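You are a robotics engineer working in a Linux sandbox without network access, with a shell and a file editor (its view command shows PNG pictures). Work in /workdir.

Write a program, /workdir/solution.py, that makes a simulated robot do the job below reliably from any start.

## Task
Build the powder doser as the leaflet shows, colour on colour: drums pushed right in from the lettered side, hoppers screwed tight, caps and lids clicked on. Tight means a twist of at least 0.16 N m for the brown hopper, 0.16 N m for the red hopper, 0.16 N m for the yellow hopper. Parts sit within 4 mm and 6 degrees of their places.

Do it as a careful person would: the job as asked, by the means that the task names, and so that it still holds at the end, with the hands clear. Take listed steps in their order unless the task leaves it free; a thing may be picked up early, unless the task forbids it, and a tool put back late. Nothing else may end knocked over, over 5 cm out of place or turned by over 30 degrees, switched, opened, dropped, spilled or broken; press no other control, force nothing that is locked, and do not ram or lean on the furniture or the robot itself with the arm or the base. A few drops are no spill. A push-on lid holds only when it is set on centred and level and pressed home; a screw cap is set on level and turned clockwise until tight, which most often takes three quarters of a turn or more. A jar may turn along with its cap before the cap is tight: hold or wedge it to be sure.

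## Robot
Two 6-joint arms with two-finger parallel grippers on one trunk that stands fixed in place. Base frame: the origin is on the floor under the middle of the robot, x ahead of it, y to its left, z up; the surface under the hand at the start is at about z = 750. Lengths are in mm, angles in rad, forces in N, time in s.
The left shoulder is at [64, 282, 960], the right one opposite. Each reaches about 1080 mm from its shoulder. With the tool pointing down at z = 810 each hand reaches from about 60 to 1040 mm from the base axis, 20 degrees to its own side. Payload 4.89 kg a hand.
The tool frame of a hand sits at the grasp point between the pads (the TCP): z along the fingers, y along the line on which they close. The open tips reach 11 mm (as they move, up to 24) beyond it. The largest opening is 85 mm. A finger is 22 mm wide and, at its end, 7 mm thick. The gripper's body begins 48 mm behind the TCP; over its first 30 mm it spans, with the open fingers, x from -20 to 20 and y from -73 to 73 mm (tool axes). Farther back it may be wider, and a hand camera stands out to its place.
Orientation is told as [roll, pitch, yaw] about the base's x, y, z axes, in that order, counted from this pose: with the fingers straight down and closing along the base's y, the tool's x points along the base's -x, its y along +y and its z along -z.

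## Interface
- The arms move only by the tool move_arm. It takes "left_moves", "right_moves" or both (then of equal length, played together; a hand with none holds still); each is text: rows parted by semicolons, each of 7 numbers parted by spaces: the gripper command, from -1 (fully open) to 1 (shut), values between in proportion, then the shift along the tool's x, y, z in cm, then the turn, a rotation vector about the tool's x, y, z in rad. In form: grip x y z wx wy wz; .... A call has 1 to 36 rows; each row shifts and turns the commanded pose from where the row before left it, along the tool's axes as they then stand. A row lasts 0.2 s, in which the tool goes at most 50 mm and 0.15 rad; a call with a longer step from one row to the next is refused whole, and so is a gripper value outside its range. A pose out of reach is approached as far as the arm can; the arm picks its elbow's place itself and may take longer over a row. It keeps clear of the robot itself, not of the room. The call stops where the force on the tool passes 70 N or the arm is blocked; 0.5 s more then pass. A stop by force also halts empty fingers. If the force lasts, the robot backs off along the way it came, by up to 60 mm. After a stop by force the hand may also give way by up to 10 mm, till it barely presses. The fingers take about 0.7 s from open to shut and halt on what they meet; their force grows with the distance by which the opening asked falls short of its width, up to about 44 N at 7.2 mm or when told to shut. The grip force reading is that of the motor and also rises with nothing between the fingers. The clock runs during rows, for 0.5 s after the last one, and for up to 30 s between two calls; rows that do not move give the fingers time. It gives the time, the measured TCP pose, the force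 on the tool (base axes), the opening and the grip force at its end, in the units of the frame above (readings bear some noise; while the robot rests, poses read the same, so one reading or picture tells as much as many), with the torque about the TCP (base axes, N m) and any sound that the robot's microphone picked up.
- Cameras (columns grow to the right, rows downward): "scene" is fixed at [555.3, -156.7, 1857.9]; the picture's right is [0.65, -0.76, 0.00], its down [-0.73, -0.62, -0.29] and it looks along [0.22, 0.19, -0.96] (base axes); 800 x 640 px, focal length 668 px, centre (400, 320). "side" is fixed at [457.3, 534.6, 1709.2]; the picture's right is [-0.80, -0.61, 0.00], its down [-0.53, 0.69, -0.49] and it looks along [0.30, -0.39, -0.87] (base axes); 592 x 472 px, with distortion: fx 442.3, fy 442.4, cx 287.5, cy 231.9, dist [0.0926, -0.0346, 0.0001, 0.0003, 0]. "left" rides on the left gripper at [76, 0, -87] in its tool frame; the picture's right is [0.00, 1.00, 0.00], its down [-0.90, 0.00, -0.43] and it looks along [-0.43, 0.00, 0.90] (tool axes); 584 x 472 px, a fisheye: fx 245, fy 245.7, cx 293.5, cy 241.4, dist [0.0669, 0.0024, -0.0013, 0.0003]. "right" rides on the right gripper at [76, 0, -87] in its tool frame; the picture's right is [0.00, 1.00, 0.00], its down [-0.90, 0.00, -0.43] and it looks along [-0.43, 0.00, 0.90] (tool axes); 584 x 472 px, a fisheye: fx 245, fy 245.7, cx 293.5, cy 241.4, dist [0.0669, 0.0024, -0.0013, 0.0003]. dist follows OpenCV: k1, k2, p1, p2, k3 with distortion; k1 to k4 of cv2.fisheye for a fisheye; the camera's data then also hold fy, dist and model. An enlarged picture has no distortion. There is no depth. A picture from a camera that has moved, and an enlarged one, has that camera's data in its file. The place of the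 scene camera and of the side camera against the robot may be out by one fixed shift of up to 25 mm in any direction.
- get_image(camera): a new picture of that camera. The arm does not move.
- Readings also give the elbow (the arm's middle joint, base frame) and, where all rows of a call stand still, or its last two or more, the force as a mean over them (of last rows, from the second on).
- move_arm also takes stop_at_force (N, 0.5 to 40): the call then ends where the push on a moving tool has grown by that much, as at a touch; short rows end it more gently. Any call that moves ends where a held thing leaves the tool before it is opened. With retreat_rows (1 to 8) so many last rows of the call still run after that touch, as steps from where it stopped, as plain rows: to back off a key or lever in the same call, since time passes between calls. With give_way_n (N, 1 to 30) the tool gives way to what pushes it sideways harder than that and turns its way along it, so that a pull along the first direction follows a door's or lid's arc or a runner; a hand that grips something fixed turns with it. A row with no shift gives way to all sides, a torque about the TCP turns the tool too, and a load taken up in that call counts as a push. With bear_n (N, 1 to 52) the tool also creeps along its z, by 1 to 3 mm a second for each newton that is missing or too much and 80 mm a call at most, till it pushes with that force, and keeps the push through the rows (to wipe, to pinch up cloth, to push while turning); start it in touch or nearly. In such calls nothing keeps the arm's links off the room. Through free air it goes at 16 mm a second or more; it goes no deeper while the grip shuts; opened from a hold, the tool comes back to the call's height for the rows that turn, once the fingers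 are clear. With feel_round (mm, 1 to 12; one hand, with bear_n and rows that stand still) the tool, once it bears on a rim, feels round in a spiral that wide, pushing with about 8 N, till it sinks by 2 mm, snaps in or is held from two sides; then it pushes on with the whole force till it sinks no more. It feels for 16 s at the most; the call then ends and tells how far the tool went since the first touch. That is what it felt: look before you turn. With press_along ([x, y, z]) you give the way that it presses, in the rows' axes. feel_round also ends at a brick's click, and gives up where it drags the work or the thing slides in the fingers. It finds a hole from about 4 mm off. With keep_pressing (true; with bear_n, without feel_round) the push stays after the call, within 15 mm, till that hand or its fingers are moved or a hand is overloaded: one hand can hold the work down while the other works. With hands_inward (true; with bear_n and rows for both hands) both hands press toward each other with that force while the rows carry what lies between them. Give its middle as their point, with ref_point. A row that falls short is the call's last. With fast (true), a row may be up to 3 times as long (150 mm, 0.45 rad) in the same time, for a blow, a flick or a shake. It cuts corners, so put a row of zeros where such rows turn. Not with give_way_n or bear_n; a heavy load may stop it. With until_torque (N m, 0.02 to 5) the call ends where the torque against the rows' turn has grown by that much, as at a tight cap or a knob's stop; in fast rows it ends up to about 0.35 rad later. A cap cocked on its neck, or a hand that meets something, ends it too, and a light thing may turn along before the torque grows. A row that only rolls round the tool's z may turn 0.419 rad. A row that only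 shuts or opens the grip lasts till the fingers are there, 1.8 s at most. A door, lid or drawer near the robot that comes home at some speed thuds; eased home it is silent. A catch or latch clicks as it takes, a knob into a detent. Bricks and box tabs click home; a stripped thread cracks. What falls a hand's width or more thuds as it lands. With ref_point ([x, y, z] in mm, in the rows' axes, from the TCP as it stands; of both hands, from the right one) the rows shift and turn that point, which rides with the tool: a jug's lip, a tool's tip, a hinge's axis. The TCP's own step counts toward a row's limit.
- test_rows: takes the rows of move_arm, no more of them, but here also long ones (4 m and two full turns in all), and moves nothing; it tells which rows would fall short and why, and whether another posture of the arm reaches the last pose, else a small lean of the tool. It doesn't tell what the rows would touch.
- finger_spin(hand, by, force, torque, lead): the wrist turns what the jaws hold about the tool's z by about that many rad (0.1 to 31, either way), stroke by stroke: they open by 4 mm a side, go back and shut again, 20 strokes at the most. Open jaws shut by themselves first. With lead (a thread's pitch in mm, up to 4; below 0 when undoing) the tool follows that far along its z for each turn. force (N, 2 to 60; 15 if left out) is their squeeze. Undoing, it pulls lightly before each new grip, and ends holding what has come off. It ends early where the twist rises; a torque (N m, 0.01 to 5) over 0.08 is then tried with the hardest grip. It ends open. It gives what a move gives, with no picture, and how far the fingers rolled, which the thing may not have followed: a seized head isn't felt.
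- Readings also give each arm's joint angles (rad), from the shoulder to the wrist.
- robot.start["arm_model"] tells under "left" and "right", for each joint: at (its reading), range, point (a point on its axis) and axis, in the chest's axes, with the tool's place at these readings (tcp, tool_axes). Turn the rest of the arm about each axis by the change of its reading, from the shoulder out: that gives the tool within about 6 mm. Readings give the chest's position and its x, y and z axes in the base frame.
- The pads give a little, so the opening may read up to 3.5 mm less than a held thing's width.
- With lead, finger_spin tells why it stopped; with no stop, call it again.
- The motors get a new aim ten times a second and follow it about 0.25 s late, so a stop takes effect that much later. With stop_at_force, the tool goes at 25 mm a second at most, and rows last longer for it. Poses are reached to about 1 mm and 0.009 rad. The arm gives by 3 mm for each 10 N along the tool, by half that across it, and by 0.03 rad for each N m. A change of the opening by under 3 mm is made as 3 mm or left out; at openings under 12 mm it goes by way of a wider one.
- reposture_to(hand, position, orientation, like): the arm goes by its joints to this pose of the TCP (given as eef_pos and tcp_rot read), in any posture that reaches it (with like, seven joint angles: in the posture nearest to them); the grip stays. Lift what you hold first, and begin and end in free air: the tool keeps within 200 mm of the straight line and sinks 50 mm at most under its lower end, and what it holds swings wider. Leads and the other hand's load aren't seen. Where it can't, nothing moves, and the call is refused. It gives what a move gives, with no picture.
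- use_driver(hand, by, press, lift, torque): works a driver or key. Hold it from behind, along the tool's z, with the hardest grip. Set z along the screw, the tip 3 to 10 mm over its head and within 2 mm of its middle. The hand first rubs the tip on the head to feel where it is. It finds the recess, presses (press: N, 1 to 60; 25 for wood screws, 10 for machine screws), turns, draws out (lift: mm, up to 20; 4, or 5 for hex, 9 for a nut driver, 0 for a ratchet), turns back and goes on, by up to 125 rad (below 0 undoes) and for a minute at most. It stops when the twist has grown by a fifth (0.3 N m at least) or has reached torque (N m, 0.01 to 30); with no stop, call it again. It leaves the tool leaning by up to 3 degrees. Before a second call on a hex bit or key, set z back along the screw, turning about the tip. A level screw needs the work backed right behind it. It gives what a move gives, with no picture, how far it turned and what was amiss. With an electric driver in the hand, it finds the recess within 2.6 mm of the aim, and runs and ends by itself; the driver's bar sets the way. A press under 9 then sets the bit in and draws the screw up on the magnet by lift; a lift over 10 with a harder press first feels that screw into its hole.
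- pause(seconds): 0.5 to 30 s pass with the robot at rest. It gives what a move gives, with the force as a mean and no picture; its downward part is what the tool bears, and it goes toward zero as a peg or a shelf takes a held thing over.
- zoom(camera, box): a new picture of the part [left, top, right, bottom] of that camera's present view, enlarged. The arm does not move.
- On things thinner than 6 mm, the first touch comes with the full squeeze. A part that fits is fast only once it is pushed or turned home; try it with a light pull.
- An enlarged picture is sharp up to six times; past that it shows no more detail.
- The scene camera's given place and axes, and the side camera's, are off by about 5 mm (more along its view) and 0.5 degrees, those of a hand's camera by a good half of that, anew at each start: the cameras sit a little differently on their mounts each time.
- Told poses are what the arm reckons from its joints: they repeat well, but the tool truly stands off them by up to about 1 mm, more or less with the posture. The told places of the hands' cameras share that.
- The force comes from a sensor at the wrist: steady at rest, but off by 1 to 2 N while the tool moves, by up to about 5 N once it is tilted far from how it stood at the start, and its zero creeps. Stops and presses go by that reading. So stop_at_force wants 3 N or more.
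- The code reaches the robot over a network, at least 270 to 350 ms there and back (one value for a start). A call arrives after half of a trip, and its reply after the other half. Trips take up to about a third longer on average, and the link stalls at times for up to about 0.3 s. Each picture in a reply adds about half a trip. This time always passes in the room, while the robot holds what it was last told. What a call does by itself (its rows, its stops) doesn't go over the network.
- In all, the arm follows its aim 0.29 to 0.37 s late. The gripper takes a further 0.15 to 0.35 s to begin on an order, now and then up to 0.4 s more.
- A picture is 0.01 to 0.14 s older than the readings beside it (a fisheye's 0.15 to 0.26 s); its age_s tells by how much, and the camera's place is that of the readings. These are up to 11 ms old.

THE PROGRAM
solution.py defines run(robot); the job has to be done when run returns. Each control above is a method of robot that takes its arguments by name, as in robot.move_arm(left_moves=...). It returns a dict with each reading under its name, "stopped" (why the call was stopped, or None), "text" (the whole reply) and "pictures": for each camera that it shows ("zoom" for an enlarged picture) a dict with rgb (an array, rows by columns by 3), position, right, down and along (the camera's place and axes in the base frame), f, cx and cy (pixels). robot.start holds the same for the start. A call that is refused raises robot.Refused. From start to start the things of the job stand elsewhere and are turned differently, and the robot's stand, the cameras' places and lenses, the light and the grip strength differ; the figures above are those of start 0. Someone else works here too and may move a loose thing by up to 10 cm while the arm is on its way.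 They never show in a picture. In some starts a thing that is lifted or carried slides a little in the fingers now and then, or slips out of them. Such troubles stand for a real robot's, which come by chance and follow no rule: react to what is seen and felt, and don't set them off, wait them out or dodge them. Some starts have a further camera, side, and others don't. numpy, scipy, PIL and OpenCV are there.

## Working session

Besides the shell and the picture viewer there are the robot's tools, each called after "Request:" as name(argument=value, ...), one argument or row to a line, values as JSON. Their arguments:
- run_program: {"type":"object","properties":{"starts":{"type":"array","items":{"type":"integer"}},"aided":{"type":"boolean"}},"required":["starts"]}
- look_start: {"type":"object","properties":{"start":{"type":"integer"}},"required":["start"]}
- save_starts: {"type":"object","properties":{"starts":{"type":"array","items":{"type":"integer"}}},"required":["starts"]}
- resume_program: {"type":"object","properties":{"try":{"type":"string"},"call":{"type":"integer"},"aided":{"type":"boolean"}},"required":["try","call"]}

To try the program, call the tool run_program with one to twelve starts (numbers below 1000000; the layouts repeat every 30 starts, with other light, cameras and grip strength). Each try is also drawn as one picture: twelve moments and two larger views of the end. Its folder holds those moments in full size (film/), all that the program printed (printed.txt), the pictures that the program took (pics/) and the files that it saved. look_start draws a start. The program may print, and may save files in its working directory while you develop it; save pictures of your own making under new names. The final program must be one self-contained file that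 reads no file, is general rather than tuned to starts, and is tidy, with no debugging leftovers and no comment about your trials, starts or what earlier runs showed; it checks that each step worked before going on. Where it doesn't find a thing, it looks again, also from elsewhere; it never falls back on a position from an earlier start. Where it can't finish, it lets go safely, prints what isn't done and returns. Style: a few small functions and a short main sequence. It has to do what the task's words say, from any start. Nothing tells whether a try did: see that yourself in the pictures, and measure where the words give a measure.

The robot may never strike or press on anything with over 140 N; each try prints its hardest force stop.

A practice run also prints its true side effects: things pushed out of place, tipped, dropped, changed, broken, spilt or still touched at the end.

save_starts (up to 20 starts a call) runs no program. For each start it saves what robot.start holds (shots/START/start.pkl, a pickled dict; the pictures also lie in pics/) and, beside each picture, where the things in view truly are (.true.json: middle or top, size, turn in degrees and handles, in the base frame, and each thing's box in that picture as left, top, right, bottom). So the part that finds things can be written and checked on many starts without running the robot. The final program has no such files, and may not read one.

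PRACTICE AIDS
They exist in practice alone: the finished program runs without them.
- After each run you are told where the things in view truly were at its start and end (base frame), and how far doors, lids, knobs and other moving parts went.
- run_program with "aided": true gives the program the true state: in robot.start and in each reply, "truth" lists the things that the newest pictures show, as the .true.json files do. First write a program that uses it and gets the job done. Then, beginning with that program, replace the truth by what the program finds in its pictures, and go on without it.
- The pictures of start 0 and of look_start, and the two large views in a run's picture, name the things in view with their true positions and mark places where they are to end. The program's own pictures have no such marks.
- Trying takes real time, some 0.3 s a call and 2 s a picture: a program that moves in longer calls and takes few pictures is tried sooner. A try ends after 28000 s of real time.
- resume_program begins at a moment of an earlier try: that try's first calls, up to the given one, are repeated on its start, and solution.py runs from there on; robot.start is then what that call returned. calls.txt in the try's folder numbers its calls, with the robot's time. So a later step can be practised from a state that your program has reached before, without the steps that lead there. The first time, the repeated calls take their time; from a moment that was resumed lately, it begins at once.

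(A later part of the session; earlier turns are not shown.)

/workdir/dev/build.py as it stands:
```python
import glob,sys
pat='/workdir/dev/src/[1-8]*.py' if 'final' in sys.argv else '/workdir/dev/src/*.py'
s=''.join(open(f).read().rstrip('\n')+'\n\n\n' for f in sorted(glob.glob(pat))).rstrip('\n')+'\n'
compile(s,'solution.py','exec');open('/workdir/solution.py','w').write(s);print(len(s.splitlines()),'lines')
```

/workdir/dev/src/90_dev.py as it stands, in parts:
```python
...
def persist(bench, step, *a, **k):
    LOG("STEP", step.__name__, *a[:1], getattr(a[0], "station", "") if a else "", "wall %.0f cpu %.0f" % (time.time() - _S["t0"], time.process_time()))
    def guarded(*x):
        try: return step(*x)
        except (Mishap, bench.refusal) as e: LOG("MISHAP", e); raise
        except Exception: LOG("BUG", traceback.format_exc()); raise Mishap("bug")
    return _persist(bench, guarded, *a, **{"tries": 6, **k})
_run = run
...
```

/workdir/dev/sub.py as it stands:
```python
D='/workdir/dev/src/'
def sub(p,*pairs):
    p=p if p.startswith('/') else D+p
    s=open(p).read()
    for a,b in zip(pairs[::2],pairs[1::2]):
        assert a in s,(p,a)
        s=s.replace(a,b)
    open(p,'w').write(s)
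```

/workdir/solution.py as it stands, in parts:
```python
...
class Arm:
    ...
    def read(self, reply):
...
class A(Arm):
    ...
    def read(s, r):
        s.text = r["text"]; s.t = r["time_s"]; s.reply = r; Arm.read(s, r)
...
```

```bash
cd /workdir; sed -n '547,575p;709,745p' runs/027_start13/log.txt | cut -c1-190; grep -B6 -A8 "fingers missed\|on their way to the cap" runs/027_start*/log.txt | cut -c1-190
```

```text
  2352 c1098 p344 STEP advance red hopper 0.0 wall 3226 cpu 185
  2362 c1102 p346   examine red hopper r0.24 n2 [ 865.  -346.8  758.6] [-0.4  0.  -6. ] moved 0.7 
  2380 c1110 p350   sight hopper red 0.21@[ 865 -346  797] 0.07@[ 865 -347  824] 0.06@[ 837 -348  786] 0.05@[ 879 -364  783]
  2391 c1114 p352   examine red hopper r0.20 n2 [ 865.6 -346.3  758.1] [-0.2 -0.  -5.9] moved 0.9 
  2487 c1181 p384   sight hopper red 0.21@[ 865 -347  797] 0.18@[748 373 769] 0.13@[795  73 776] 0.13@[789  90 797] 0.12@[770  28 830]
  2501 c1185 p386   examine red hopper r0.23 n2 [ 865.3 -346.7  758.1] [-0.3 -0.   3.1] moved 0.7 
  2501 c1185 p386   cost plan 0.2
  2506 c1187 p387   refit red hopper True r0.24/0.24 moved [-0.2 -0.2  0.1] 0.0 
  2513 c1190 p387   clasp right red hopper gap 56.4/56.4 lean 0.26 [ 861.8 -346.   831.3] F [-0.9 -0.5  1.3]
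  2515 c1192 p388   in hand red hopper r0.34 slid [-0.1 -0.2 -0.9] [-0.1 -1.   0. ] 
  2515 c1192 p388   cost join 0.1
  2520 c1194 p389   in hand red hopper r0.46 slid [ 1.2  0.  -1. ] [-0.1  0.   0. ] 
  2520 c1194 p389   refit red housing True r0.47/0.46 moved [-0.7  1.3 -0. ] 0.1 true-err [-0.2 -0.5  0.1]
  2522 c1196 p390   in hand red hopper r0.43 slid [-0.1  0.  -0.3] [-0.  0.  0.] 
  2522 c1196 p390   refit red housing True r0.43/0.46 moved [ 0.1  0.  -0. ] 0.8 true-err [-0.1 -0.5  0.1]
  2528 c1199 p390   feel join True short [-0.3 -0.2  4.8] F [-1.1 -0.9  2.1] lean 0.24 [6.83 0.45 0.13]
  2546 c1206 p392   refit red housing True r0.39/0.46 moved [0.2 0.7 0. ] 0.2 true-err [1.1 0.2 0.1]
  2546 c1206 p392   examine red hopper r0.30 n2 [756.5  55.1 890.9] [-0.4  0.8 28.5] moved 1.7 
  2546 c1206 p392   seat red hopper out/aside/angle [5.31 0.69 0.91] fast False
  2546 c1206 p392   cost screw 0.0
  2556 c1209 p393   refit bridge True r0.57/0.43 moved [0.7 0.3 0.1] 0.2 true-err [ 1.2 -0.7 -0.5]
  2564 c1212 p393   clasp right bridge gap 56.0/56.0 lean 0.40 [752.1 -96.6 857.5] F [-0.6 -2.1 -0.2]
  2565 c1214 p394   refit red hopper True r0.26/0.30 moved [-0.9  0.1  0. ] 0.1 
  2602 c1217 p394      finger_spin {'hand': 'left', 'by': 7, 'force': 30, 'torque': 0.3, 'lead': 3} None fingers rolled: 6.999 | strokes: 4
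  2629 c1218 p394      finger_spin {'hand': 'left', 'by': 7, 'force': 30, 'torque': 0.3, 'lead': 3} the twist at the wrist rose to the torque asked for fingers rolled: 2.234 | strokes: 4
  2633 c1220 p394   did screw left red hopper True [0.   1.32 0.02]
  2647 c1227 p396   refit red housing True r0.33/0.46 moved [-0.9 -0.8  0. ] 0.8 true-err [ 0.9 -0.3  0.3]
  2647 c1227 p396   examine red hopper r0.31 n2 [756.4  55.4 886. ] [ 0.1  0.4 27.7] moved 1.3 
  2647 c1227 p396   seat red hopper out/aside/angle [0.18 0.36 0.46] fast True
  3296 c1483 p475 STEP advance drum 0.0 wall 4793 cpu 241
  3313 c1488 p477   refit red housing False r0.27/0.46 moved [-0.1 -0.1 -0. ] 0.4 true-err [0.5 0.5 0.7]
  3322 c1490 p478   refit red housing True r0.28/0.46 moved [-0.3 -0.1 -0. ] 0.1 true-err [0.3 0.5 0.7]
  3322 c1490 p478   examine drum r0.62 n3 [721.5  56.6 868.3] [-0.1 -3.4 -1.9] moved 5.3 true-err [-0.2  0.3  0.9]
  3322 c1490 p478   seat drum out/aside/angle [12.87  0.27  3.46] fast False
  3322 c1490 p478   cost poke 0.6
  3332 c1493 p479   refit bridge True r0.42/0.43 moved [ 1.2 -1.1  0. ] 0.1 true-err [ 2.2 -1.9 -0.1]
  3340 c1496 p479   clasp right bridge gap 56.0/56.0 lean 0.40 [753.1 -99.4 858.3] F [-3.4 -3.2  0.3]
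  3342 c1498 p480   refit red housing True r0.41/0.46 moved [-2.   0.8 -0. ] 0.1 true-err [-2.5 -0.8  0.7]
  3352 c1501 p480   feel poke False short [-0.8 -0.3  0.4] F [-3.3  3.   1.8] lean 0.80 
  3355 c1503 p480   did poke left drum True [-0.    0.27  0.06]
  3373 c1510 p482   refit red housing True r0.28/0.46 moved [ 1.7  0.5 -0.2] 0.1 true-err [ 0.2 -0.3  0.5]
  3373 c1510 p482   examine drum r0.67 n2 [733.2  56.1 868.2] [-0.2 -0.6 -1.7] moved 4.9 true-err [ 0.5 -0.2  0.3]
  3373 c1510 p482   seat drum out/aside/angle [1.99 0.4  0.86] fast True
  3373 c1510 p482 STEP advance drum 85.0 wall 4901 cpu 243
  3384 c1514 p484   refit brown housing True r0.31/0.48 moved [-0.8  1.2  0.1] 0.3 true-err [ 0.8 -0.3  0.7]
  3384 c1514 p484   examine drum r0.71 n2 [725.2 142.5 867.7] [-0.  -3.6 -2.8] moved 6.1 true-err [ 0.5 -0.   0.3]
  3384 c1514 p484   seat drum out/aside/angle [12.71  0.51  3.68] fast False
  3384 c1514 p484   cost poke 0.6
  3392 c1517 p485   refit bridge True r0.44/0.43 moved [0.8 0.5 0.2] 0.3 true-err [ 1.9 -1.4  0.2]
  3400 c1520 p485   clasp right bridge gap 56.0/56.0 lean 0.40 [752.5 -98.4 858.6] F [-1.5 -3.3  0.1]
  3402 c1522 p486   refit brown housing True r0.34/0.48 moved [-0.2  0.   0.1] 0.1 true-err [1.9 0.2 0.9]
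  3413 c1526 p486   feel poke False short [-1.2 -0.7  1. ] F [-6.   2.2  1.6] lean 0.80 
  3417 c1528 p486   did poke left drum True [0.   0.51 0.06]
  3431 c1535 p488   refit brown housing True r0.35/0.48 moved [-1.  -0.2 -0. ] 1.0 true-err [ 0.8 -0.1  0.9]
  3431 c1535 p488   examine drum r0.73 n2 [738.1 141.4 868.4] [-0.  -0.4 -1.9] moved 5.6 true-err [ 0.4 -0.9  0.4]
  3431 c1535 p488   seat drum out/aside/angle [-0.26  0.47  0.53] fast True
  3431 c1535 p488 STEP advance drum -85.0 wall 5014 cpu 244
  3446 c1540 p490   refit yellow housing True r0.35/0.50 moved [-1.6  0.9 -0. ] 0.8 true-err [ 1.1 -0.4  0.8]
  3446 c1540 p490   examine drum r0.66 n2 [732.3 -29.  868. ] [-140.1   -0.1   -2.1] moved 3.0 true-err [ 0.7 -0.3  0. ]
  3446 c1540 p490   seat drum out/aside/angle [0.72 1.01 1.23] fast True
  3446 c1540 p490 STEP withdraw  wall 5026 cpu 244
  3454 c1542 p490 END wall 5031 cpu 244 mem 303
runs/027_start13/log.txt-   601 c295 p107   seat cap out/aside/angle [-0.25  0.77  0.16] fast True
runs/027_start13/log.txt-   601 c295 p107 STEP advance cap -145.0 wall 825 cpu 98
runs/027_start13/log.txt-   615 c300 p109   examine cap r0.48 n2 [ 895.6 -193.6  759.1] [-0.1 -0.1 26.1] moved 15.2 true-err [ 0.6 -0.6 -0.4]
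runs/027_start13/log.txt-   615 c300 p109   cost plan 0.6
runs/027_start13/log.txt-   620 c302 p110   refit cap True r0.46/0.48 moved [-0.1  0.1  0. ] 0.0 true-err [ 0.6 -0.5 -0.4]
runs/027_start13/log.txt-   626 c305 p110   feel reach_for True short [-0.  -0.2  3.5] F [ 0.2 -0.1  0.7] lean 0.00 
runs/027_start13/log.txt:   626 c305 p110 MISHAP the fingers met something on their way to the cap
runs/027_start13/log.txt-   636 c311 p112   examine cap r0.51 n2 [ 895.5 -193.7  758.9] [ 0.1 -0.  26.1] moved 0.4 true-err [ 0.5 -0.7 -0.6]
runs/027_start13/log.txt-   636 c311 p112   cost plan 0.7
runs/027_start13/log.txt-   640 c313 p113   refit cap True r0.47/0.51 moved [-0.   0.5  0.1] 0.0 true-err [ 0.4 -0.3 -0.6]
runs/027_start13/log.txt-   649 c318 p113   clasp right cap gap 22.8/22.6 lean 0.01 [ 895.2 -192.8  789.7] F [-0.7  1.5  7.4]
runs/027_start13/log.txt-   651 c320 p114   in hand cap r0.45 slid [ 0.5 -0.3 -0.4] [ 0.  -0.1  0. ] true-err [ 0.3 -0.9 -0.1]
runs/027_start13/log.txt-   651 c320 p114   cost join 0.4
runs/027_start13/log.txt-   654 c322 p115   in hand cap r0.45 slid [ 0.4 -0.2  0.3] [0.  0.1 0. ] true-err [-0.2 -0.6  0.4]
runs/027_start13/log.txt-   654 c322 p115   refit bridge True r0.50/0.60 moved [ 0.7 -0.4 -0. ] 0.4 true-err [ 1.5 -1.  -0. ]
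--
runs/027_start9/log.txt-   650 c309 p115   examine cap r0.51 n2 [745.9 193.1 853.7] [  0.1  -0.5 -44.7] moved 1.1 true-err [ 0.8 -0.8  1.2]
runs/027_start9/log.txt-   650 c309 p115   seat cap out/aside/angle [-0.01  0.61  0.5 ] fast True
runs/027_start9/log.txt-   650 c309 p115 STEP advance cap -145.0 wall 870 cpu 103
runs/027_start9/log.txt-   665 c314 p117   examine cap r0.60 n2 [ 899.8 -260.5  761.4] [90.1  0.  81.7] moved 2.5 true-err [ 0.2 -0.7  0.4]
runs/027_start9/log.txt-   665 c314 p117   cost plan 5.8
runs/027_start9/log.txt-   669 c316 p118   refit cap True r0.68/0.60 moved [0.1 0.1 0. ] 0.1 true-err [ 0.4 -0.6  0.4]
runs/027_start9/log.txt:   676 c319 p118 MISHAP the fingers missed the cap
runs/027_start9/log.txt-   679 c321 p118      move_arm {} stopped in row 4 (right hand): the held thing left the tool; the commanded pose is now the measured one 
runs/027_start9/log.txt-   691 c328 p120   examine cap r0.69 n2 [ 899.2 -271.4  761.7] [90.1  0.  81.2] moved 11.1 true-err [-0.4 -0.7 -0.3]
runs/027_start9/log.txt-   691 c328 p120   cost plan 5.9
runs/027_start9/log.txt-   696 c330 p121   refit cap True r0.66/0.69 moved [0.1 0.1 0. ] 0.0 true-err [-0.3 -0.6 -0.3]
runs/027_start9/log.txt-   703 c333 p121   clasp right cap gap 22.6/22.6 lean 0.26 [ 908.7 -267.4  783.5] F [0.3 0.5 0.4]
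runs/027_start9/log.txt-   705 c335 p122   in hand cap r0.41 slid [ 0.4 -0.5  1. ] [-0.   0.2 -0. ] true-err [-0.  -0.5  0. ]
runs/027_start9/log.txt-   705 c335 p122   set down cap 3
runs/027_start9/log.txt-   705 c335 p122   cost set_down 0.0
```

```bash
cd /workdir; python - <<'EOF'
exec(open('/workdir/dev/sub.py').read())
sub('70_task.py','tries=9','tries=12')
sub('90_dev.py','"tries": 6','"tries": 8')
EOF
python dev/build.py; python -c "
import time;t=time.time();exec(open('solution.py').read().split('import sys, time')[0]);print(time.time()-t)"; df -h /workdir | tail -1; du -sh runs
```

```text
1931 lines
3.310441255569458
/dev/vda        252G  3.3G   78G   4% /
1.7G	runs
```

Request:
run_program(
  starts=[0,1,3,4,5,8,9,12,14,19],
  aided=true,
)

```text
start 0: the program ran to its end; ended at 2700 s after 1122 calls; force stops 0; side effects: none; picture: runs/033_start0/film.png
truly, at the start (base frame, mm): doser plinth middle [864.0, 52.0, 758.0], turned -90.0 degrees; doser bridge middle [989.0, 56.0, 758.0], turned -91.0 degrees; beech upright middle [955.0, 265.0, 813.0], turned -90.0 degrees; beech upright middle [955.0, -165.0, 813.0], turned -90.0 degrees; portion cup middle [730.0, 295.0, 778.0], turned 104.0 degrees; brown valve housing middle [736.0, 109.0, 779.0], turned 140.0 degrees; dosing drum middle [723.0, 388.0, 770.0], turned -118.0 degrees; portion cup middle [1005.0, 339.0, 774.0], turned 64.0 degrees; red valve housing middle [692.0, -148.0, 779.0], turned -174.0 degrees; dosing drum middle [693.0, -233.0, 762.0], turned -166.0 degrees; portion cup middle [694.0, -18.0, 768.0], turned -156.0 degrees; yellow valve housing middle [684.0, -405.0, 779.0], turned -105.0 degrees; dosing drum middle [755.0, -295.0, 776.0],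 turned -90.0 degrees; black locking cap middle [1018.0, 406.0, 758.0], turned 152.0 degrees; black locking cap middle [904.0, -237.0, 768.0], turned -69.0 degrees; brown hopper middle [1086.0, 485.0, 778.0], turned -175.0 degrees
truly, at the end (base frame, mm): doser plinth middle [821.0, 52.0, 758.0], turned -90.0 degrees; doser bridge middle [822.0, 53.0, 844.0], turned -90.0 degrees; beech upright middle [821.0, 198.0, 809.0], turned -90.0 degrees; beech upright middle [822.0, -92.0, 809.0], turned -90.0 degrees; portion cup middle [821.0, 52.0, 774.0], turned 89.0 degrees; brown valve housing middle [823.0, 138.0, 866.0], turned -90.0 degrees; dosing drum middle [810.0, 138.0, 868.0], turned -90.0 degrees; portion cup middle [822.0, 137.0, 774.0], turned 74.0 degrees; red valve housing middle [822.0, 53.0, 866.0], turned -90.0 degrees; dosing drum middle [806.0, 53.0, 868.0], turned -90.0 degrees; portion cup middle [821.0, -32.0, 774.0], turned -155.0 degrees; yellow valve housing middle [823.0, -32.0, 866.0], turned -89.0 degrees; dosing drum middle [809.0, -33.0, 868.0], turned -89.0 degrees; black locking cap middle [821.0, 198.0, 861.0], turned -170.0 degrees; black locking cap middle [822.0, -92.0, 861.0], turned -36.0 degrees; brown hopper middle [823.0, 138.0, 925.0], turned 118.0 degrees
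Trying again: the red housing slipped out of the fingers
Trying again: the brown housing slipped out of the fingers
Trying again: the drum slipped out of the fingers
Trying again: the bridge is not where it was
The doser is built.

start 1: the program ran to its end; ended at 462 s after 229 calls; force stops 11, the hardest at 91 N; side effects: doser post0 is still touched; picture: runs/033_start1/film.png
truly, at the start (base frame, mm): doser plinth middle [795.0, 0.0, 758.0], turned -90.0 degrees; doser bridge middle [916.0, 2.0, 758.0], turned -93.0 degrees; beech upright middle [890.0, 222.0, 813.0], turned -93.0 degrees; beech upright middle [905.0, -215.0, 813.0], turned -90.0 degrees; portion cup middle [880.0, 344.0, 778.0], turned 65.0 degrees; brown valve housing middle [691.0, 55.0, 779.0], turned -37.0 degrees; dosing drum middle [687.0, 356.0, 772.0], turned -94.0 degrees; portion cup middle [960.0, 399.0, 768.0], turned 0.0 degrees; red valve housing middle [625.0, -324.0, 779.0], turned -137.0 degrees; dosing drum middle [662.0, -254.0, 768.0], turned 93.0 degrees; portion cup middle [627.0, -151.0, 768.0], turned -25.0 degrees; yellow valve housing middle [797.0, -219.0, 789.0], turned -174.0 degrees; dosing drum middle [705.0, -345.0, 776.0], turned -90.0 degrees; black locking cap middle [976.0, 317.0, 758.0], turned 128.0 degrees; black locking cap middle [897.0, -328.0, 768.0], turned 106.0 degrees; brown hopper middle [877.0, 437.0, 788.0], turned -17.0 degrees
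truly, at the end (base frame, mm): doser plinth middle [795.0, -1.0, 758.0], turned -90.0 degrees; doser bridge middle [916.0, 2.0, 758.0], turned -93.0 degrees; beech upright middle [555.0, 24.0, 803.0], turned -136.0 degrees; beech upright middle [905.0, -215.0, 813.0], turned -90.0 degrees; portion cup middle [795.0, -1.0, 774.0], turned 46.0 degrees; brown valve housing middle [680.0, 46.0, 779.0], turned 28.0 degrees; dosing drum middle [676.0, 351.0, 772.0], turned -103.0 degrees; portion cup middle [795.0, 85.0, 774.0], turned -19.0 degrees; red valve housing middle [625.0, -324.0, 779.0], turned -137.0 degrees; dosing drum middle [662.0, -254.0, 768.0], turned 93.0 degrees; portion cup middle [794.0, -87.0, 774.0], turned -19.0 degrees; yellow valve housing middle [797.0, -219.0, 789.0], turned -174.0 degrees; dosing drum middle [705.0, -345.0, 776.0], turned -90.0 degrees; black locking cap middle [976.0, 317.0, 758.0], turned 128.0 degrees; black locking cap middle [897.0, -328.0, 768.0], turned 106.0 degrees; brown hopper middle [890.0, 438.0, 778.0], turned 70.0 degrees
Trying again: the left arm was held up (stopped in row 4 (left hand): the force on the tool passed its limit at 75 N (the readings are from after the stop); the commanded pose is now the measured one)
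Trying again: the left arm was held up (out of reach)
Trying again: the left arm was held up (stopped in row 2 (left hand): the force on the tool passed its limit at 91 N (the readings are from after the stop); the commanded pose is now the measured one)
Trying again: the left arm was held up (stopped in row 2 (left hand): the force on the tool passed its limit at 90 N (the readings are from after the stop); the commanded pose is now the measured one)
Trying again: the left arm was held up (stopped in row 2 (left hand): the force on the tool passed its limit at 86 N (the readings are from after the stop); the commanded pose is now the measured one)
Trying again: the left arm was held up (stopped in row 2 (left hand): the force on the tool passed its limit at 87 N (the readings are from after the stop); the commanded pose is now the measured one)
Trying again: the left arm was held up (stopped in row 2 (left hand): the force on the tool passed its limit at 87 N (the readings are from after the stop); the commanded pose is now the measured one)
Trying again: the left arm was held up (stopped in row 2 (left hand): the force on the tool passed its limit at 87 N (the readings are from after the stop); the commanded pose is now the measured one)
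Trying again: the left arm was held up (stopped in row 2 (left hand): the force on the tool passed its limit at 82 N (the readings are from after the stop); the commanded pose is now the measured one)
Trying again: the left arm was held up (stopped in row 2 (left hand): the force on the tool passed its limit at 90 N (the readings are from after the stop); the commanded pose is now the measured one)
Trying again: the left arm was held up (stopped in row 2 (left hand): the force on the tool passed its limit at 87 N (the readings are from after the stop); the commanded pose is now the measured one)
Trying again: the left arm was held up (stopped in row 2 (left hand): the force on the tool passed its limit at 85 N (the readings are from after the stop); the commanded pose is now the measured one)
Not done: upright, upright, bridge, cap, cap, red housing, brown housing, yellow housing, drum, drum, drum, red hopper, brown hopper, yellow hopper, red lid, brown lid, yellow lid

start 3: the program ran to its end; ended at 2457 s after 1025 calls; force stops 0; side effects: none; picture: runs/033_start3/film.png
truly, at the start (base frame, mm): doser plinth middle [767.0, 6.0, 758.0], turned -92.0 degrees; doser bridge middle [875.0, 0.0, 758.0], turned -90.0 degrees; beech upright middle [848.0, 234.0, 813.0], turned -92.0 degrees; beech upright middle [833.0, -226.0, 813.0], turned -88.0 degrees; portion cup middle [613.0, 492.0, 768.0], turned 4.0 degrees; brown valve housing middle [871.0, 488.0, 779.0], turned 131.0 degrees; dosing drum middle [651.0, 335.0, 776.0], turned -92.0 degrees; portion cup middle [842.0, 396.0, 778.0], turned 53.0 degrees; red valve housing middle [784.0, -342.0, 789.0], turned -114.0 degrees; dosing drum middle [583.0, -301.0, 767.0], turned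 -84.0 degrees; portion cup middle [617.0, -197.0, 774.0], turned -144.0 degrees; yellow valve housing middle [954.0, -297.0, 779.0], turned -3.0 degrees; dosing drum middle [639.0, -364.0, 776.0], turned -88.0 degrees; black locking cap middle [929.0, 313.0, 758.0], turned 89.0 degrees; black locking cap middle [884.0, -300.0, 758.0], turned 68.0 degrees; brown hopper middle [952.0, 413.0, 778.0], turned 124.0 degrees
truly, at the end (base frame, mm): doser plinth middle [767.0, 6.0, 758.0], turned -92.0 degrees; doser bridge middle [768.0, 5.0, 844.0], turned -93.0 degrees; beech upright middle [773.0, 150.0, 809.0], turned -92.0 degrees; beech upright middle [761.0, -139.0, 809.0], turned -92.0 degrees; portion cup middle [771.0, 91.0, 774.0], turned -47.0 degrees; brown valve housing middle [771.0, 90.0, 866.0], turned -92.0 degrees; dosing drum middle [758.0, 91.0, 868.0], turned -92.0 degrees; portion cup middle [768.0, 5.0, 774.0], turned 23.0 degrees; red valve housing middle [768.0, 5.0, 866.0], turned -92.0 degrees; dosing drum middle [756.0, 6.0, 868.0], turned -92.0 degrees; portion cup middle [765.0, -79.0, 774.0], turned 178.0 degrees; yellow valve housing middle [764.0, -80.0, 866.0], turned -95.0 degrees; dosing drum middle [752.0, -79.0, 868.0], turned -95.0 degrees; black locking cap middle [773.0, 150.0, 861.0], turned 111.0 degrees; black locking cap middle [761.0, -139.0, 861.0], turned 121.0 degrees; brown hopper middle [771.0, 90.0, 925.0], turned -71.0 degrees
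Trying again: the fingers missed the cup and shut to 0 mm
Trying again: the red housing slipped out of the fingers
Trying again: the red hopper does not go in
The doser is built.

start 4: the program ran to its end; ended at 3988 s after 1892 calls; force stops 2, the hardest at 106 N; side effects: doser cap1 on the floor; linen napkin was pushed out of place; picture: runs/033_start4/film.png
truly, at the start (base frame, mm): doser plinth middle [845.0, 50.0, 758.0], turned -90.0 degrees; doser bridge middle [963.0, 52.0, 758.0], turned -89.0 degrees; beech upright middle [955.0, 265.0, 813.0], turned -90.0 degrees; beech upright middle [955.0, -165.0, 813.0], turned -90.0 degrees; portion cup middle [729.0, 182.0, 768.0], turned 24.0 degrees; brown valve housing middle [706.0, 53.0, 779.0], turned 129.0 degrees; dosing drum middle [778.0, 314.0, 772.0], turned -59.0 degrees; portion cup middle [975.0, 531.0, 768.0], turned 83.0 degrees; red valve housing middle [690.0, -129.0, 779.0], turned -124.0 degrees; dosing drum middle [766.0, -151.0, 772.0], turned -146.0 degrees; portion cup middle [665.0, -317.0, 768.0], turned 91.0 degrees; yellow valve housing middle [748.0, -436.0, 779.0], turned -22.0 degrees; dosing drum middle [755.0, -295.0, 776.0], turned -90.0 degrees; black locking cap middle [981.0, 397.0, 768.0], turned -123.0 degrees; black locking cap middle [1054.0, -240.0, 758.0], turned 125.0 degrees; brown hopper middle [870.0, 517.0, 780.0], turned 135.0 degrees
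truly, at the end (base frame, mm): doser plinth middle [808.0, 50.0, 758.0], turned -90.0 degrees; doser bridge middle [680.0, -3.0, 783.0], turned -68.0 degrees; beech upright middle [658.0, 144.0, 777.0], turned -68.0 degrees; beech upright middle [768.0, -125.0, 784.0], turned -94.0 degrees; portion cup middle [808.0, 50.0, 774.0], turned 35.0 degrees; brown valve housing middle [623.0, 66.0, 779.0], turned -69.0 degrees; dosing drum middle [588.0, 1.0, 766.0], turned -99.0 degrees; portion cup middle [809.0, 135.0, 774.0], turned 133.0 degrees; red valve housing middle [652.0, -16.0, 780.0], turned -65.0 degrees; dosing drum middle [527.0, -121.0, 762.0], turned 103.0 degrees; portion cup middle [808.0, -35.0, 774.0], turned 118.0 degrees; yellow valve housing middle [684.0, -94.0, 783.0], turned -65.0 degrees; dosing drum middle [755.0, -295.0, 776.0], turned -90.0 degrees; black locking cap middle [610.0, 125.0, 778.0], turned 122.0 degrees; black locking cap middle [1137.0, 658.0, 12.0], turned 14.0 degrees; brown hopper middle [826.0, 506.0, 784.0], turned 157.0 degrees
Trying again: the fingers met something on their way to the bridge
Trying again: the fingers met something on their way to the bridge
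Trying again: the bridge is not where it was
Trying again: the left arm was held up (stopped in row 7 (left hand): the force on the tool passed its limit at 106 N (the readings are from after the stop); the commanded pose is now the measured one)
Trying again: the left arm was held up (stopped in row 3 (left hand): the force on the tool passed its limit at 79 N (the readings are from after the stop); the commanded pose is now the measured one)
Trying again: the bridge is not where it was
Trying again: the bridge is not where it was
Trying again: the bridge is not where it was
Trying again: the bridge is not where it was
Trying again: the fingers missed the bridge and shut to 61 mm
Trying again: the fingers met something on their way to the bridge
Trying again: the bridge is not where it was
Trying again: the bridge is not where it was
Trying again: there is no safe way to get at it
Trying again: the bridge is not where it was
Trying again: the bridge is not where it was
Not done: drum, drum, drum, red hopper, brown hopper, yellow hopper, red lid, brown lid, yellow lid

start 5: the program ran to its end; ended at 3467 s after 1626 calls; force stops 0; side effects: none; picture: runs/033_start5/film.png
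truly, at the start (base frame, mm): doser plinth middle [726.0, 52.0, 758.0], turned -85.0 degrees; doser bridge middle [865.0, 43.0, 758.0], turned -88.0 degrees; beech upright middle [838.0, 270.0, 813.0], turned -93.0 degrees; beech upright middle [855.0, -165.0, 813.0], turned -90.0 degrees; portion cup middle [604.0, 24.0, 768.0], turned -106.0 degrees; brown valve housing middle [758.0, 487.0, 789.0], turned 89.0 degrees; dosing drum middle [644.0, 376.0, 776.0], turned -93.0 degrees; portion cup middle [588.0, 196.0, 768.0], turned 171.0 degrees; red valve housing middle [942.0, -253.0, 779.0], turned 144.0 degrees; dosing drum middle [599.0, -164.0, 762.0], turned -26.0 degrees; portion cup middle [716.0, -168.0, 778.0], turned 2.0 degrees; yellow valve housing middle [946.0, -336.0, 779.0], turned -100.0 degrees; dosing drum middle [570.0, -276.0, 762.0], turned 9.0 degrees; black locking cap middle [928.0, 456.0, 758.0], turned 158.0 degrees; black locking cap middle [794.0, -161.0, 768.0], turned 96.0 degrees; brown hopper middle [867.0, 518.0, 778.0], turned 61.0 degrees
truly, at the end (base frame, mm): doser plinth middle [726.0, 52.0, 758.0], turned -85.0 degrees; doser bridge middle [727.0, 52.0, 844.0], turned -85.0 degrees; beech upright middle [713.0, 196.0, 809.0], turned -85.0 degrees; beech upright middle [740.0, -92.0, 809.0], turned -85.0 degrees; portion cup middle [726.0, 52.0, 774.0], turned -100.0 degrees; brown valve housing middle [720.0, 137.0, 866.0], turned -85.0 degrees; dosing drum middle [707.0, 136.0, 868.0], turned -85.0 degrees; portion cup middle [718.0, 136.0, 774.0], turned 157.0 degrees; red valve housing middle [728.0, 52.0, 866.0], turned -85.0 degrees; dosing drum middle [716.0, 51.0, 868.0], turned -85.0 degrees; portion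 cup middle [734.0, -34.0, 774.0], turned 12.0 degrees; yellow valve housing middle [540.0, -92.0, 773.0], turned -81.0 degrees; dosing drum middle [499.0, -94.0, 768.0], turned -86.0 degrees; black locking cap middle [713.0, 197.0, 861.0], turned 108.0 degrees; black locking cap middle [740.0, -92.0, 861.0], turned -177.0 degrees; brown hopper middle [720.0, 137.0, 925.0], turned -63.0 degrees
Trying again: the fingers missed the cup and shut to 0 mm
Trying again: the drum is not to be seen
Trying again: there is no safe way to get at it
Trying again: the drum is not where it was
Trying again: the drum is not where it was
Trying again: the drum is not where it was
Trying again: the yellow housing is not where it was
Trying again: there is no safe way to get at it
Trying again: there is no safe way to get at it
Not done: drum

start 8: the program ran to its end; ended at 2298 s after 1000 calls; force stops 0; side effects: none; picture: runs/033_start8/film.png
truly, at the start (base frame, mm): doser plinth middle [745.0, 100.0, 758.0], turned -90.0 degrees; doser bridge middle [874.0, 89.0, 758.0], turned -88.0 degrees; beech upright middle [829.0, 310.0, 813.0], turned -94.0 degrees; beech upright middle [855.0, -115.0, 813.0], turned -90.0 degrees; portion cup middle [617.0, 71.0, 768.0], turned -124.0 degrees; brown valve housing middle [594.0, 169.0, 779.0], turned -20.0 degrees; dosing drum middle [537.0, 470.0, 762.0], turned 111.0 degrees; portion cup middle [686.0, 329.0, 778.0], turned 152.0 degrees; red valve housing middle [576.0, -31.0, 779.0], turned -111.0 degrees; dosing drum middle [555.0, -180.0, 762.0], turned -165.0 degrees; portion cup middle [684.0, -136.0, 778.0], turned -180.0 degrees; yellow valve housing middle [767.0, -353.0, 779.0], turned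 89.0 degrees; dosing drum middle [655.0, -245.0, 776.0], turned -90.0 degrees; black locking cap middle [837.0, 433.0, 768.0], turned -94.0 degrees; black locking cap middle [781.0, -145.0, 768.0], turned -100.0 degrees; brown hopper middle [797.0, 523.0, 788.0], turned 116.0 degrees
truly, at the end (base frame, mm): doser plinth middle [745.0, 100.0, 758.0], turned -90.0 degrees; doser bridge middle [745.0, 100.0, 844.0], turned -90.0 degrees; beech upright middle [745.0, 245.0, 809.0], turned -90.0 degrees; beech upright middle [745.0, -45.0, 809.0], turned -90.0 degrees; portion cup middle [745.0, 100.0, 774.0], turned -125.0 degrees; brown valve housing middle [745.0, 185.0, 866.0], turned -91.0 degrees; dosing drum middle [733.0, 185.0, 868.0], turned 89.0 degrees; portion cup middle [745.0, 185.0, 774.0], turned 134.0 degrees; red valve housing middle [745.0, 100.0, 866.0], turned -91.0 degrees; dosing drum middle [732.0, 100.0, 868.0], turned 89.0 degrees; portion cup middle [745.0, 15.0, 774.0], turned -166.0 degrees; yellow valve housing middle [744.0, 15.0, 866.0], turned -91.0 degrees; dosing drum middle [732.0, 15.0, 868.0], turned -91.0 degrees; black locking cap middle [745.0, 245.0, 861.0], turned -25.0 degrees; black locking cap middle [745.0, -45.0, 861.0], turned -85.0 degrees; brown hopper middle [745.0, 185.0, 925.0], turned 146.0 degrees
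Trying again: the yellow hopper slipped out of the fingers
Trying again: the brown lid slipped out of the fingers
Trying again: there is no safe way to get at it
Trying again: there is no safe way to get at it
Trying again: there is no safe way to get at it
Trying again: there is no safe way to get at it
Trying again: there is no safe way to get at it
Trying again: there is no safe way to get at it
Trying again: there is no safe way to get at it
Not done: brown lid, yellow lid

start 9: the program ran to its end; ended at 2290 s after 953 calls; force stops 0; side effects: none; picture: runs/033_start9/film.png
truly, at the start (base frame, mm): doser plinth middle [745.0, 50.0, 758.0], turned -90.0 degrees; doser bridge middle [875.0, 50.0, 758.0], turned -90.0 degrees; beech upright middle [855.0, 265.0, 813.0], turned -90.0 degrees; beech upright middle [855.0, -165.0, 813.0], turned -90.0 degrees; portion cup middle [586.0, 250.0, 768.0], turned -25.0 degrees; brown valve housing middle [743.0, 475.0, 789.0], turned 144.0 degrees; dosing drum middle [666.0, 285.0, 772.0], turned 133.0 degrees; portion cup middle [953.0, 477.0, 768.0], turned 57.0 degrees; red valve housing middle [647.0, -1.0, 779.0], turned 52.0 degrees; dosing drum middle [608.0, -187.0, 768.0], turned 83.0 degrees; portion cup middle [764.0, -207.0, 778.0], turned 178.0 degrees; yellow valve housing middle [927.0, -358.0, 779.0], turned -4.0 degrees; dosing drum middle [655.0, -295.0, 776.0], turned -90.0 degrees; black locking cap middle [919.0, 407.0, 758.0], turned -26.0 degrees; black locking cap middle [908.0, -261.0, 761.0], turned 82.0 degrees; brown hopper middle [820.0, 441.0, 788.0], turned -93.0 degrees
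truly, at the end (base frame, mm): doser plinth middle [744.0, 49.0, 758.0], turned -90.0 degrees; doser bridge middle [743.0, 49.0, 844.0], turned -89.0 degrees; beech upright middle [742.0, 194.0, 809.0], turned -90.0 degrees; beech upright middle [745.0, -96.0, 809.0], turned -89.0 degrees; portion cup middle [744.0, 49.0, 774.0], turned -29.0 degrees; brown valve housing middle [742.0, 134.0, 866.0], turned -90.0 degrees; dosing drum middle [731.0, 134.0, 868.0], turned -90.0 degrees; portion cup middle [744.0, 134.0, 774.0], turned 38.0 degrees; red valve housing middle [743.0, 49.0, 866.0], turned -89.0 degrees; dosing drum middle [730.0, 49.0, 868.0], turned -89.0 degrees; portion cup middle [745.0, -35.0, 774.0], turned -151.0 degrees; yellow valve housing middle [744.0, -36.0, 866.0], turned -90.0 degrees; dosing drum middle [732.0, -36.0, 868.0], turned -90.0 degrees; black locking cap middle [742.0, 194.0, 861.0], turned -10.0 degrees; black locking cap middle [745.0, -96.0, 861.0], turned 91.0 degrees; brown hopper middle [742.0, 134.0, 925.0], turned -29.0 degrees
Trying again: the fingers missed the cap and shut to 0 mm
Trying again: something slipped in the right hand
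The doser is built.

start 12: the program ran to its end; ended at 2137 s after 900 calls; force stops 0; side effects: none; picture: runs/033_start12/film.png
truly, at the start (base frame, mm): doser plinth middle [798.0, 45.0, 758.0], turned -87.0 degrees; doser bridge middle [925.0, 50.0, 758.0], turned -90.0 degrees; beech upright middle [905.0, 265.0, 813.0], turned -90.0 degrees; beech upright middle [905.0, -165.0, 813.0], turned -90.0 degrees; portion cup middle [650.0, 243.0, 773.0], turned 126.0 degrees; brown valve housing middle [910.0, 318.0, 789.0], turned 43.0 degrees; dosing drum middle [719.0, 412.0, 772.0], turned 68.0 degrees; portion cup middle [775.0, 510.0, 773.0], turned 23.0 degrees; red valve housing middle [1008.0, -234.0, 779.0], turned 144.0 degrees; dosing drum middle [613.0, -213.0, 762.0], turned 17.0 degrees; portion cup middle [639.0, 50.0, 768.0], turned 87.0 degrees; yellow valve housing middle [624.0, -127.0, 779.0], turned 46.0 degrees; dosing drum middle [705.0, -295.0, 776.0], turned -90.0 degrees; black locking cap middle [872.0, 393.0, 768.0], turned 105.0 degrees; black locking cap middle [849.0, -158.0, 768.0], turned 114.0 degrees; brown hopper middle [1036.0, 473.0, 778.0], turned -165.0 degrees
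truly, at the end (base frame, mm): doser plinth middle [798.0, 45.0, 758.0], turned -87.0 degrees; doser bridge middle [798.0, 45.0, 844.0], turned -88.0 degrees; beech upright middle [792.0, 190.0, 809.0], turned -87.0 degrees; beech upright middle [805.0, -100.0, 809.0], turned -88.0 degrees; portion cup middle [798.0, 45.0, 774.0], turned 120.0 degrees; brown valve housing middle [795.0, 129.0, 866.0], turned -88.0 degrees; dosing drum middle [783.0, 129.0, 868.0], turned -88.0 degrees; portion cup middle [795.0, 129.0, 774.0], turned -69.0 degrees; red valve housing middle [798.0, 45.0, 866.0], turned -89.0 degrees; dosing drum middle [786.0, 45.0, 868.0], turned -89.0 degrees; portion cup middle [803.0, -41.0, 774.0], turned 75.0 degrees; yellow valve housing middle [802.0, -40.0, 866.0], turned -89.0 degrees; dosing drum middle [790.0, -40.0, 868.0], turned -89.0 degrees; black locking cap middle [792.0, 190.0, 861.0], turned 63.0 degrees; black locking cap middle [805.0, -100.0, 861.0], turned 95.0 degrees; brown hopper middle [795.0, 129.0, 925.0], turned 87.0 degrees
The doser is built.

start 14: the program ran to its end; ended at 5951 s after 2886 calls; force stops 0; side effects: doser cap0 on the floor; picture: runs/033_start14/film.png
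truly, at the start (base frame, mm): doser plinth middle [695.0, 50.0, 758.0], turned -90.0 degrees; doser bridge middle [819.0, 44.0, 758.0], turned -87.0 degrees; beech upright middle [818.0, 268.0, 813.0], turned -88.0 degrees; beech upright middle [805.0, -165.0, 813.0], turned -90.0 degrees; portion cup middle [618.0, 272.0, 778.0], turned -88.0 degrees; brown valve housing middle [557.0, 160.0, 779.0], turned 74.0 degrees; dosing drum middle [616.0, 357.0, 776.0], turned -88.0 degrees; portion cup middle [525.0, 267.0, 768.0], turned -13.0 degrees; red valve housing middle [587.0, -52.0, 779.0], turned 40.0 degrees; dosing drum middle [574.0, -186.0, 771.0], turned 61.0 degrees; portion cup middle [869.0, -239.0, 768.0], turned -56.0 degrees; yellow valve housing middle [879.0, -320.0, 779.0], turned 29.0 degrees; dosing drum middle [605.0, -295.0, 776.0], turned -90.0 degrees; black locking cap middle [833.0, 360.0, 768.0], turned 143.0 degrees; black locking cap middle [782.0, -263.0, 768.0], turned -58.0 degrees; brown hopper middle [871.0, 460.0, 782.0], turned -20.0 degrees
truly, at the end (base frame, mm): doser plinth middle [695.0, 50.0, 758.0], turned -90.0 degrees; doser bridge middle [555.0, 46.0, 779.0], turned -87.0 degrees; beech upright middle [599.0, 193.0, 786.0], turned -88.0 degrees; beech upright middle [600.0, -97.0, 786.0], turned -87.0 degrees; portion cup middle [696.0, 134.0, 774.0], turned -122.0 degrees; brown valve housing middle [509.0, 141.0, 772.0], turned -166.0 degrees; dosing drum middle [481.0, 140.0, 771.0], turned -122.0 degrees; portion cup middle [696.0, 50.0, 774.0], turned -24.0 degrees; red valve housing middle [461.0, 15.0, 773.0], turned -68.0 degrees; dosing drum middle [463.0, 113.0, 762.0], turned -2.0 degrees; portion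 cup middle [695.0, -36.0, 774.0], turned 30.0 degrees; yellow valve housing middle [492.0, -99.0, 772.0], turned -43.0 degrees; dosing drum middle [467.0, -89.0, 771.0], turned 59.0 degrees; black locking cap middle [789.0, -1075.0, 11.0], turned -12.0 degrees; black locking cap middle [170.0, 9.0, 55.0], turned -118.0 degrees; brown hopper middle [871.0, 460.0, 782.0], turned -20.0 degrees
Trying again: the red housing is not where it was
Trying again: the red hopper is not to be seen
Trying again: the red hopper is not to be seen
Trying again: the fingers missed the red hopper and shut to 18 mm
Trying again: the fingers missed the red hopper and shut to 18 mm
Trying again: the fingers missed the red hopper and shut to 18 mm
Trying again: the fingers missed the red hopper and shut to 18 mm
Trying again: there is no safe way to get at it
Trying again: there is no safe way to get at it
Trying again: there is no safe way to get at it
Trying again: there is no safe way to get at it
Trying again: there is no safe way to get at it
Trying again: there is no safe way to get at it
Trying again: there is no safe way to get at it
Trying again: the left arm was held up (stopped in row 6 (left hand): the arm was blocked (forearm on something outside); the commanded pose is now the measured one)
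Trying again: the fingers met something on their way to the drum
Trying again: the bridge is not to be seen
Trying again: the bridge is not to be seen
Trying again: the bridge is not to be seen
Trying again: there is no safe way to get at it
Trying again: there is no safe way to get at it
Trying again: there is no safe way to get at it
Trying again: there is no safe way to get at it
Trying again: the drum is not to be seen
Trying again: there is no safe way to get at it
Trying again: there is no safe way to get at it
Trying again: there is no safe way to get at it
Trying again: there is no safe way to get at it
Trying again: there is no safe way to get at it
Trying again: there is no safe way to get at it
Trying again: there is no safe way to get at it
Not done: drum, drum, drum, red hopper, brown hopper, yellow hopper, red lid, brown lid, yellow lid

start 19: the program ran to its end; ended at 2320 s after 948 calls; force stops 0; side effects: none; picture: runs/033_start19/film.png
truly, at the start (base frame, mm): doser plinth middle [851.0, -43.0, 758.0], turned -92.0 degrees; doser bridge middle [965.0, -33.0, 758.0], turned -89.0 degrees; beech upright middle [953.0, 178.0, 813.0], turned -88.0 degrees; beech upright middle [949.0, -258.0, 813.0], turned -90.0 degrees; portion cup middle [704.0, 39.0, 768.0], turned -115.0 degrees; brown valve housing middle [1030.0, 338.0, 779.0], turned -2.0 degrees; dosing drum middle [760.0, 222.0, 772.0], turned 32.0 degrees; portion cup middle [684.0, 129.0, 768.0], turned -109.0 degrees; red valve housing middle [741.0, -531.0, 779.0], turned 123.0 degrees; dosing drum middle [678.0, -271.0, 762.0], turned -19.0 degrees; portion cup middle [796.0, -308.0, 778.0], turned -50.0 degrees; yellow valve housing middle [923.0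, -402.0, 789.0], turned 1.0 degrees; dosing drum middle [679.0, -360.0, 762.0], turned -10.0 degrees; black locking cap middle [1028.0, 272.0, 758.0], turned 44.0 degrees; black locking cap middle [893.0, -253.0, 768.0], turned -40.0 degrees; brown hopper middle [944.0, 425.0, 778.0], turned 95.0 degrees
truly, at the end (base frame, mm): doser plinth middle [813.0, -42.0, 758.0], turned -91.0 degrees; doser bridge middle [814.0, -42.0, 844.0], turned -92.0 degrees; beech upright middle [817.0, 103.0, 809.0], turned -91.0 degrees; beech upright middle [810.0, -187.0, 809.0], turned -91.0 degrees; portion cup middle [814.0, -43.0, 774.0], turned -120.0 degrees; brown valve housing middle [816.0, 43.0, 866.0], turned -92.0 degrees; dosing drum middle [803.0, 43.0, 868.0], turned -92.0 degrees; portion cup middle [816.0, 42.0, 774.0], turned -106.0 degrees; red valve housing middle [814.0, -43.0, 866.0], turned -93.0 degrees; dosing drum middle [802.0, -42.0, 868.0], turned -93.0 degrees; portion cup middle [812.0, -127.0, 774.0], turned -17.0 degrees; yellow valve housing middle [811.0, -127.0, 866.0], turned -94.0 degrees; dosing drum middle [799.0, -127.0, 868.0], turned -94.0 degrees; black locking cap middle [817.0, 103.0, 861.0], turned 68.0 degrees; black locking cap middle [810.0, -187.0, 861.0], turned -68.0 degrees; brown hopper middle [816.0, 43.0, 925.0], turned 50.0 degrees
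The doser is built.
```

```bash
cd /workdir
for s in 0 1 3 4 5 8 9 12 14 19; do tail -1 runs/033_start$s/log.txt; done; grep -l BUG runs/033_*/log.txt; sed -n '/STEP advance upright/,$p' runs/033_start1/log.txt | head -24 | cut -c1-260
```

```text
  2700 c1122 p345 END wall 5230 cpu 205 mem 302
   461 c229 p84 END wall 947 cpu 99 mem 303
  2457 c1025 p298 END wall 5679 cpu 175 mem 302
  3988 c1892 p752 END wall 7651 cpu 349 mem 302
  3467 c1626 p587 END wall 6187 cpu 274 mem 301
  2298 c1000 p324 END wall 4438 cpu 190 mem 304
  2289 c953 p290 END wall 4707 cpu 167 mem 304
  2137 c900 p275 END wall 4387 cpu 167 mem 303
  5950 c2886 p1232 END wall 8349 cpu 591 mem 304
  2320 c948 p280 END wall 4587 cpu 160 mem 304
   375 c171 p68 STEP advance upright 145.0 wall 806 cpu 95
   389 c176 p70   examine upright r0.59 n2 [889.7 223.1 770.1] [ 0.   0.1 -2.9] moved 1.1 true-err [-0.2  1.1  0.1]
   389 c176 p70   cost plan 0.0
   393 c178 p71   refit upright True r0.81 n217 moved [ 0.3 -0.3 -0. ] 0.1 true-err [0.  0.8 0.1]
   400 c181 p71   clasp left upright gap 16.0/16.0 lean 0.01 [889.8 222.6 832.5] F [-0.1  1.   0.4]
   402 c183 p72   in hand upright r0.52 slid [-0.4  0.4  0.7] [-0.1  0.2  0.1] true-err [ 0.1  1.  33.4]
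   402 c183 p72   cost join 0.0
   402 c183 p72   outlook [0. 0. 0.] lean 0.00
   404 c185 p73   in hand upright r0.39 slid [-3.7  0.1 -0.5] [  0.  -26.4   0. ] true-err [-12.7   0.6  32. ]
   404 c185 p73   refit plinth True r0.79 n418 moved [-0.  -0.2  0.1] 0.1 true-err [-0.3  1.  -0.3]
   409 c187 p73      move_arm {} stopped in row 4 (left hand): the force on the tool passed its limit at 75 N (the readings are from after the stop); the commanded pose is now the measured one 
   409 c187 p73 MISHAP the left arm was held up (stopped in row 4 (left hand): the force on the tool passed its limit at 75 N (the readings are from after the stop); the commanded pose is now the measured one)
   409 c188 p74   in hand upright r0.30 slid [0. 0. 0.] [-0. -0.  0.] true-err [-2.2  0.5 33.9]
   409 c188 p74   set down upright None
   409 c188 p74   cost set_down 0.2
   415 c191 p75   in hand upright r0.20 slid [0. 0. 0.] [-0. -0.  0.] true-err [ 2.  -0.6 33.2]
   415 c191 p75   set down upright None
   415 c191 p75   cost set_down 0.2
   418 c193 p75      move_arm {} stopped in row 2 (left hand): the force on the tool passed its limit at 91 N (the readings are from after the stop); the commanded pose is now the measured one 
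   418 c194 p76   in hand upright r0.21 slid [0. 0. 0.] [-0. -0.  0.] true-err [ 2.1  0.1 33.5]
   418 c194 p76   set down upright None
   418 c194 p76   cost set_down 0.2
   423 c197 p76      move_arm {} stopped in row 2 (left hand): the force on the tool passed its limit at 90 N (the readings are from after the stop); the commanded pose is now the measured one 
   423 c198 p77   in hand upright r0.20 slid [0. 0. 0.] [-0. -0.  0.] true-err [ 3.5 -0.  32.9]
```

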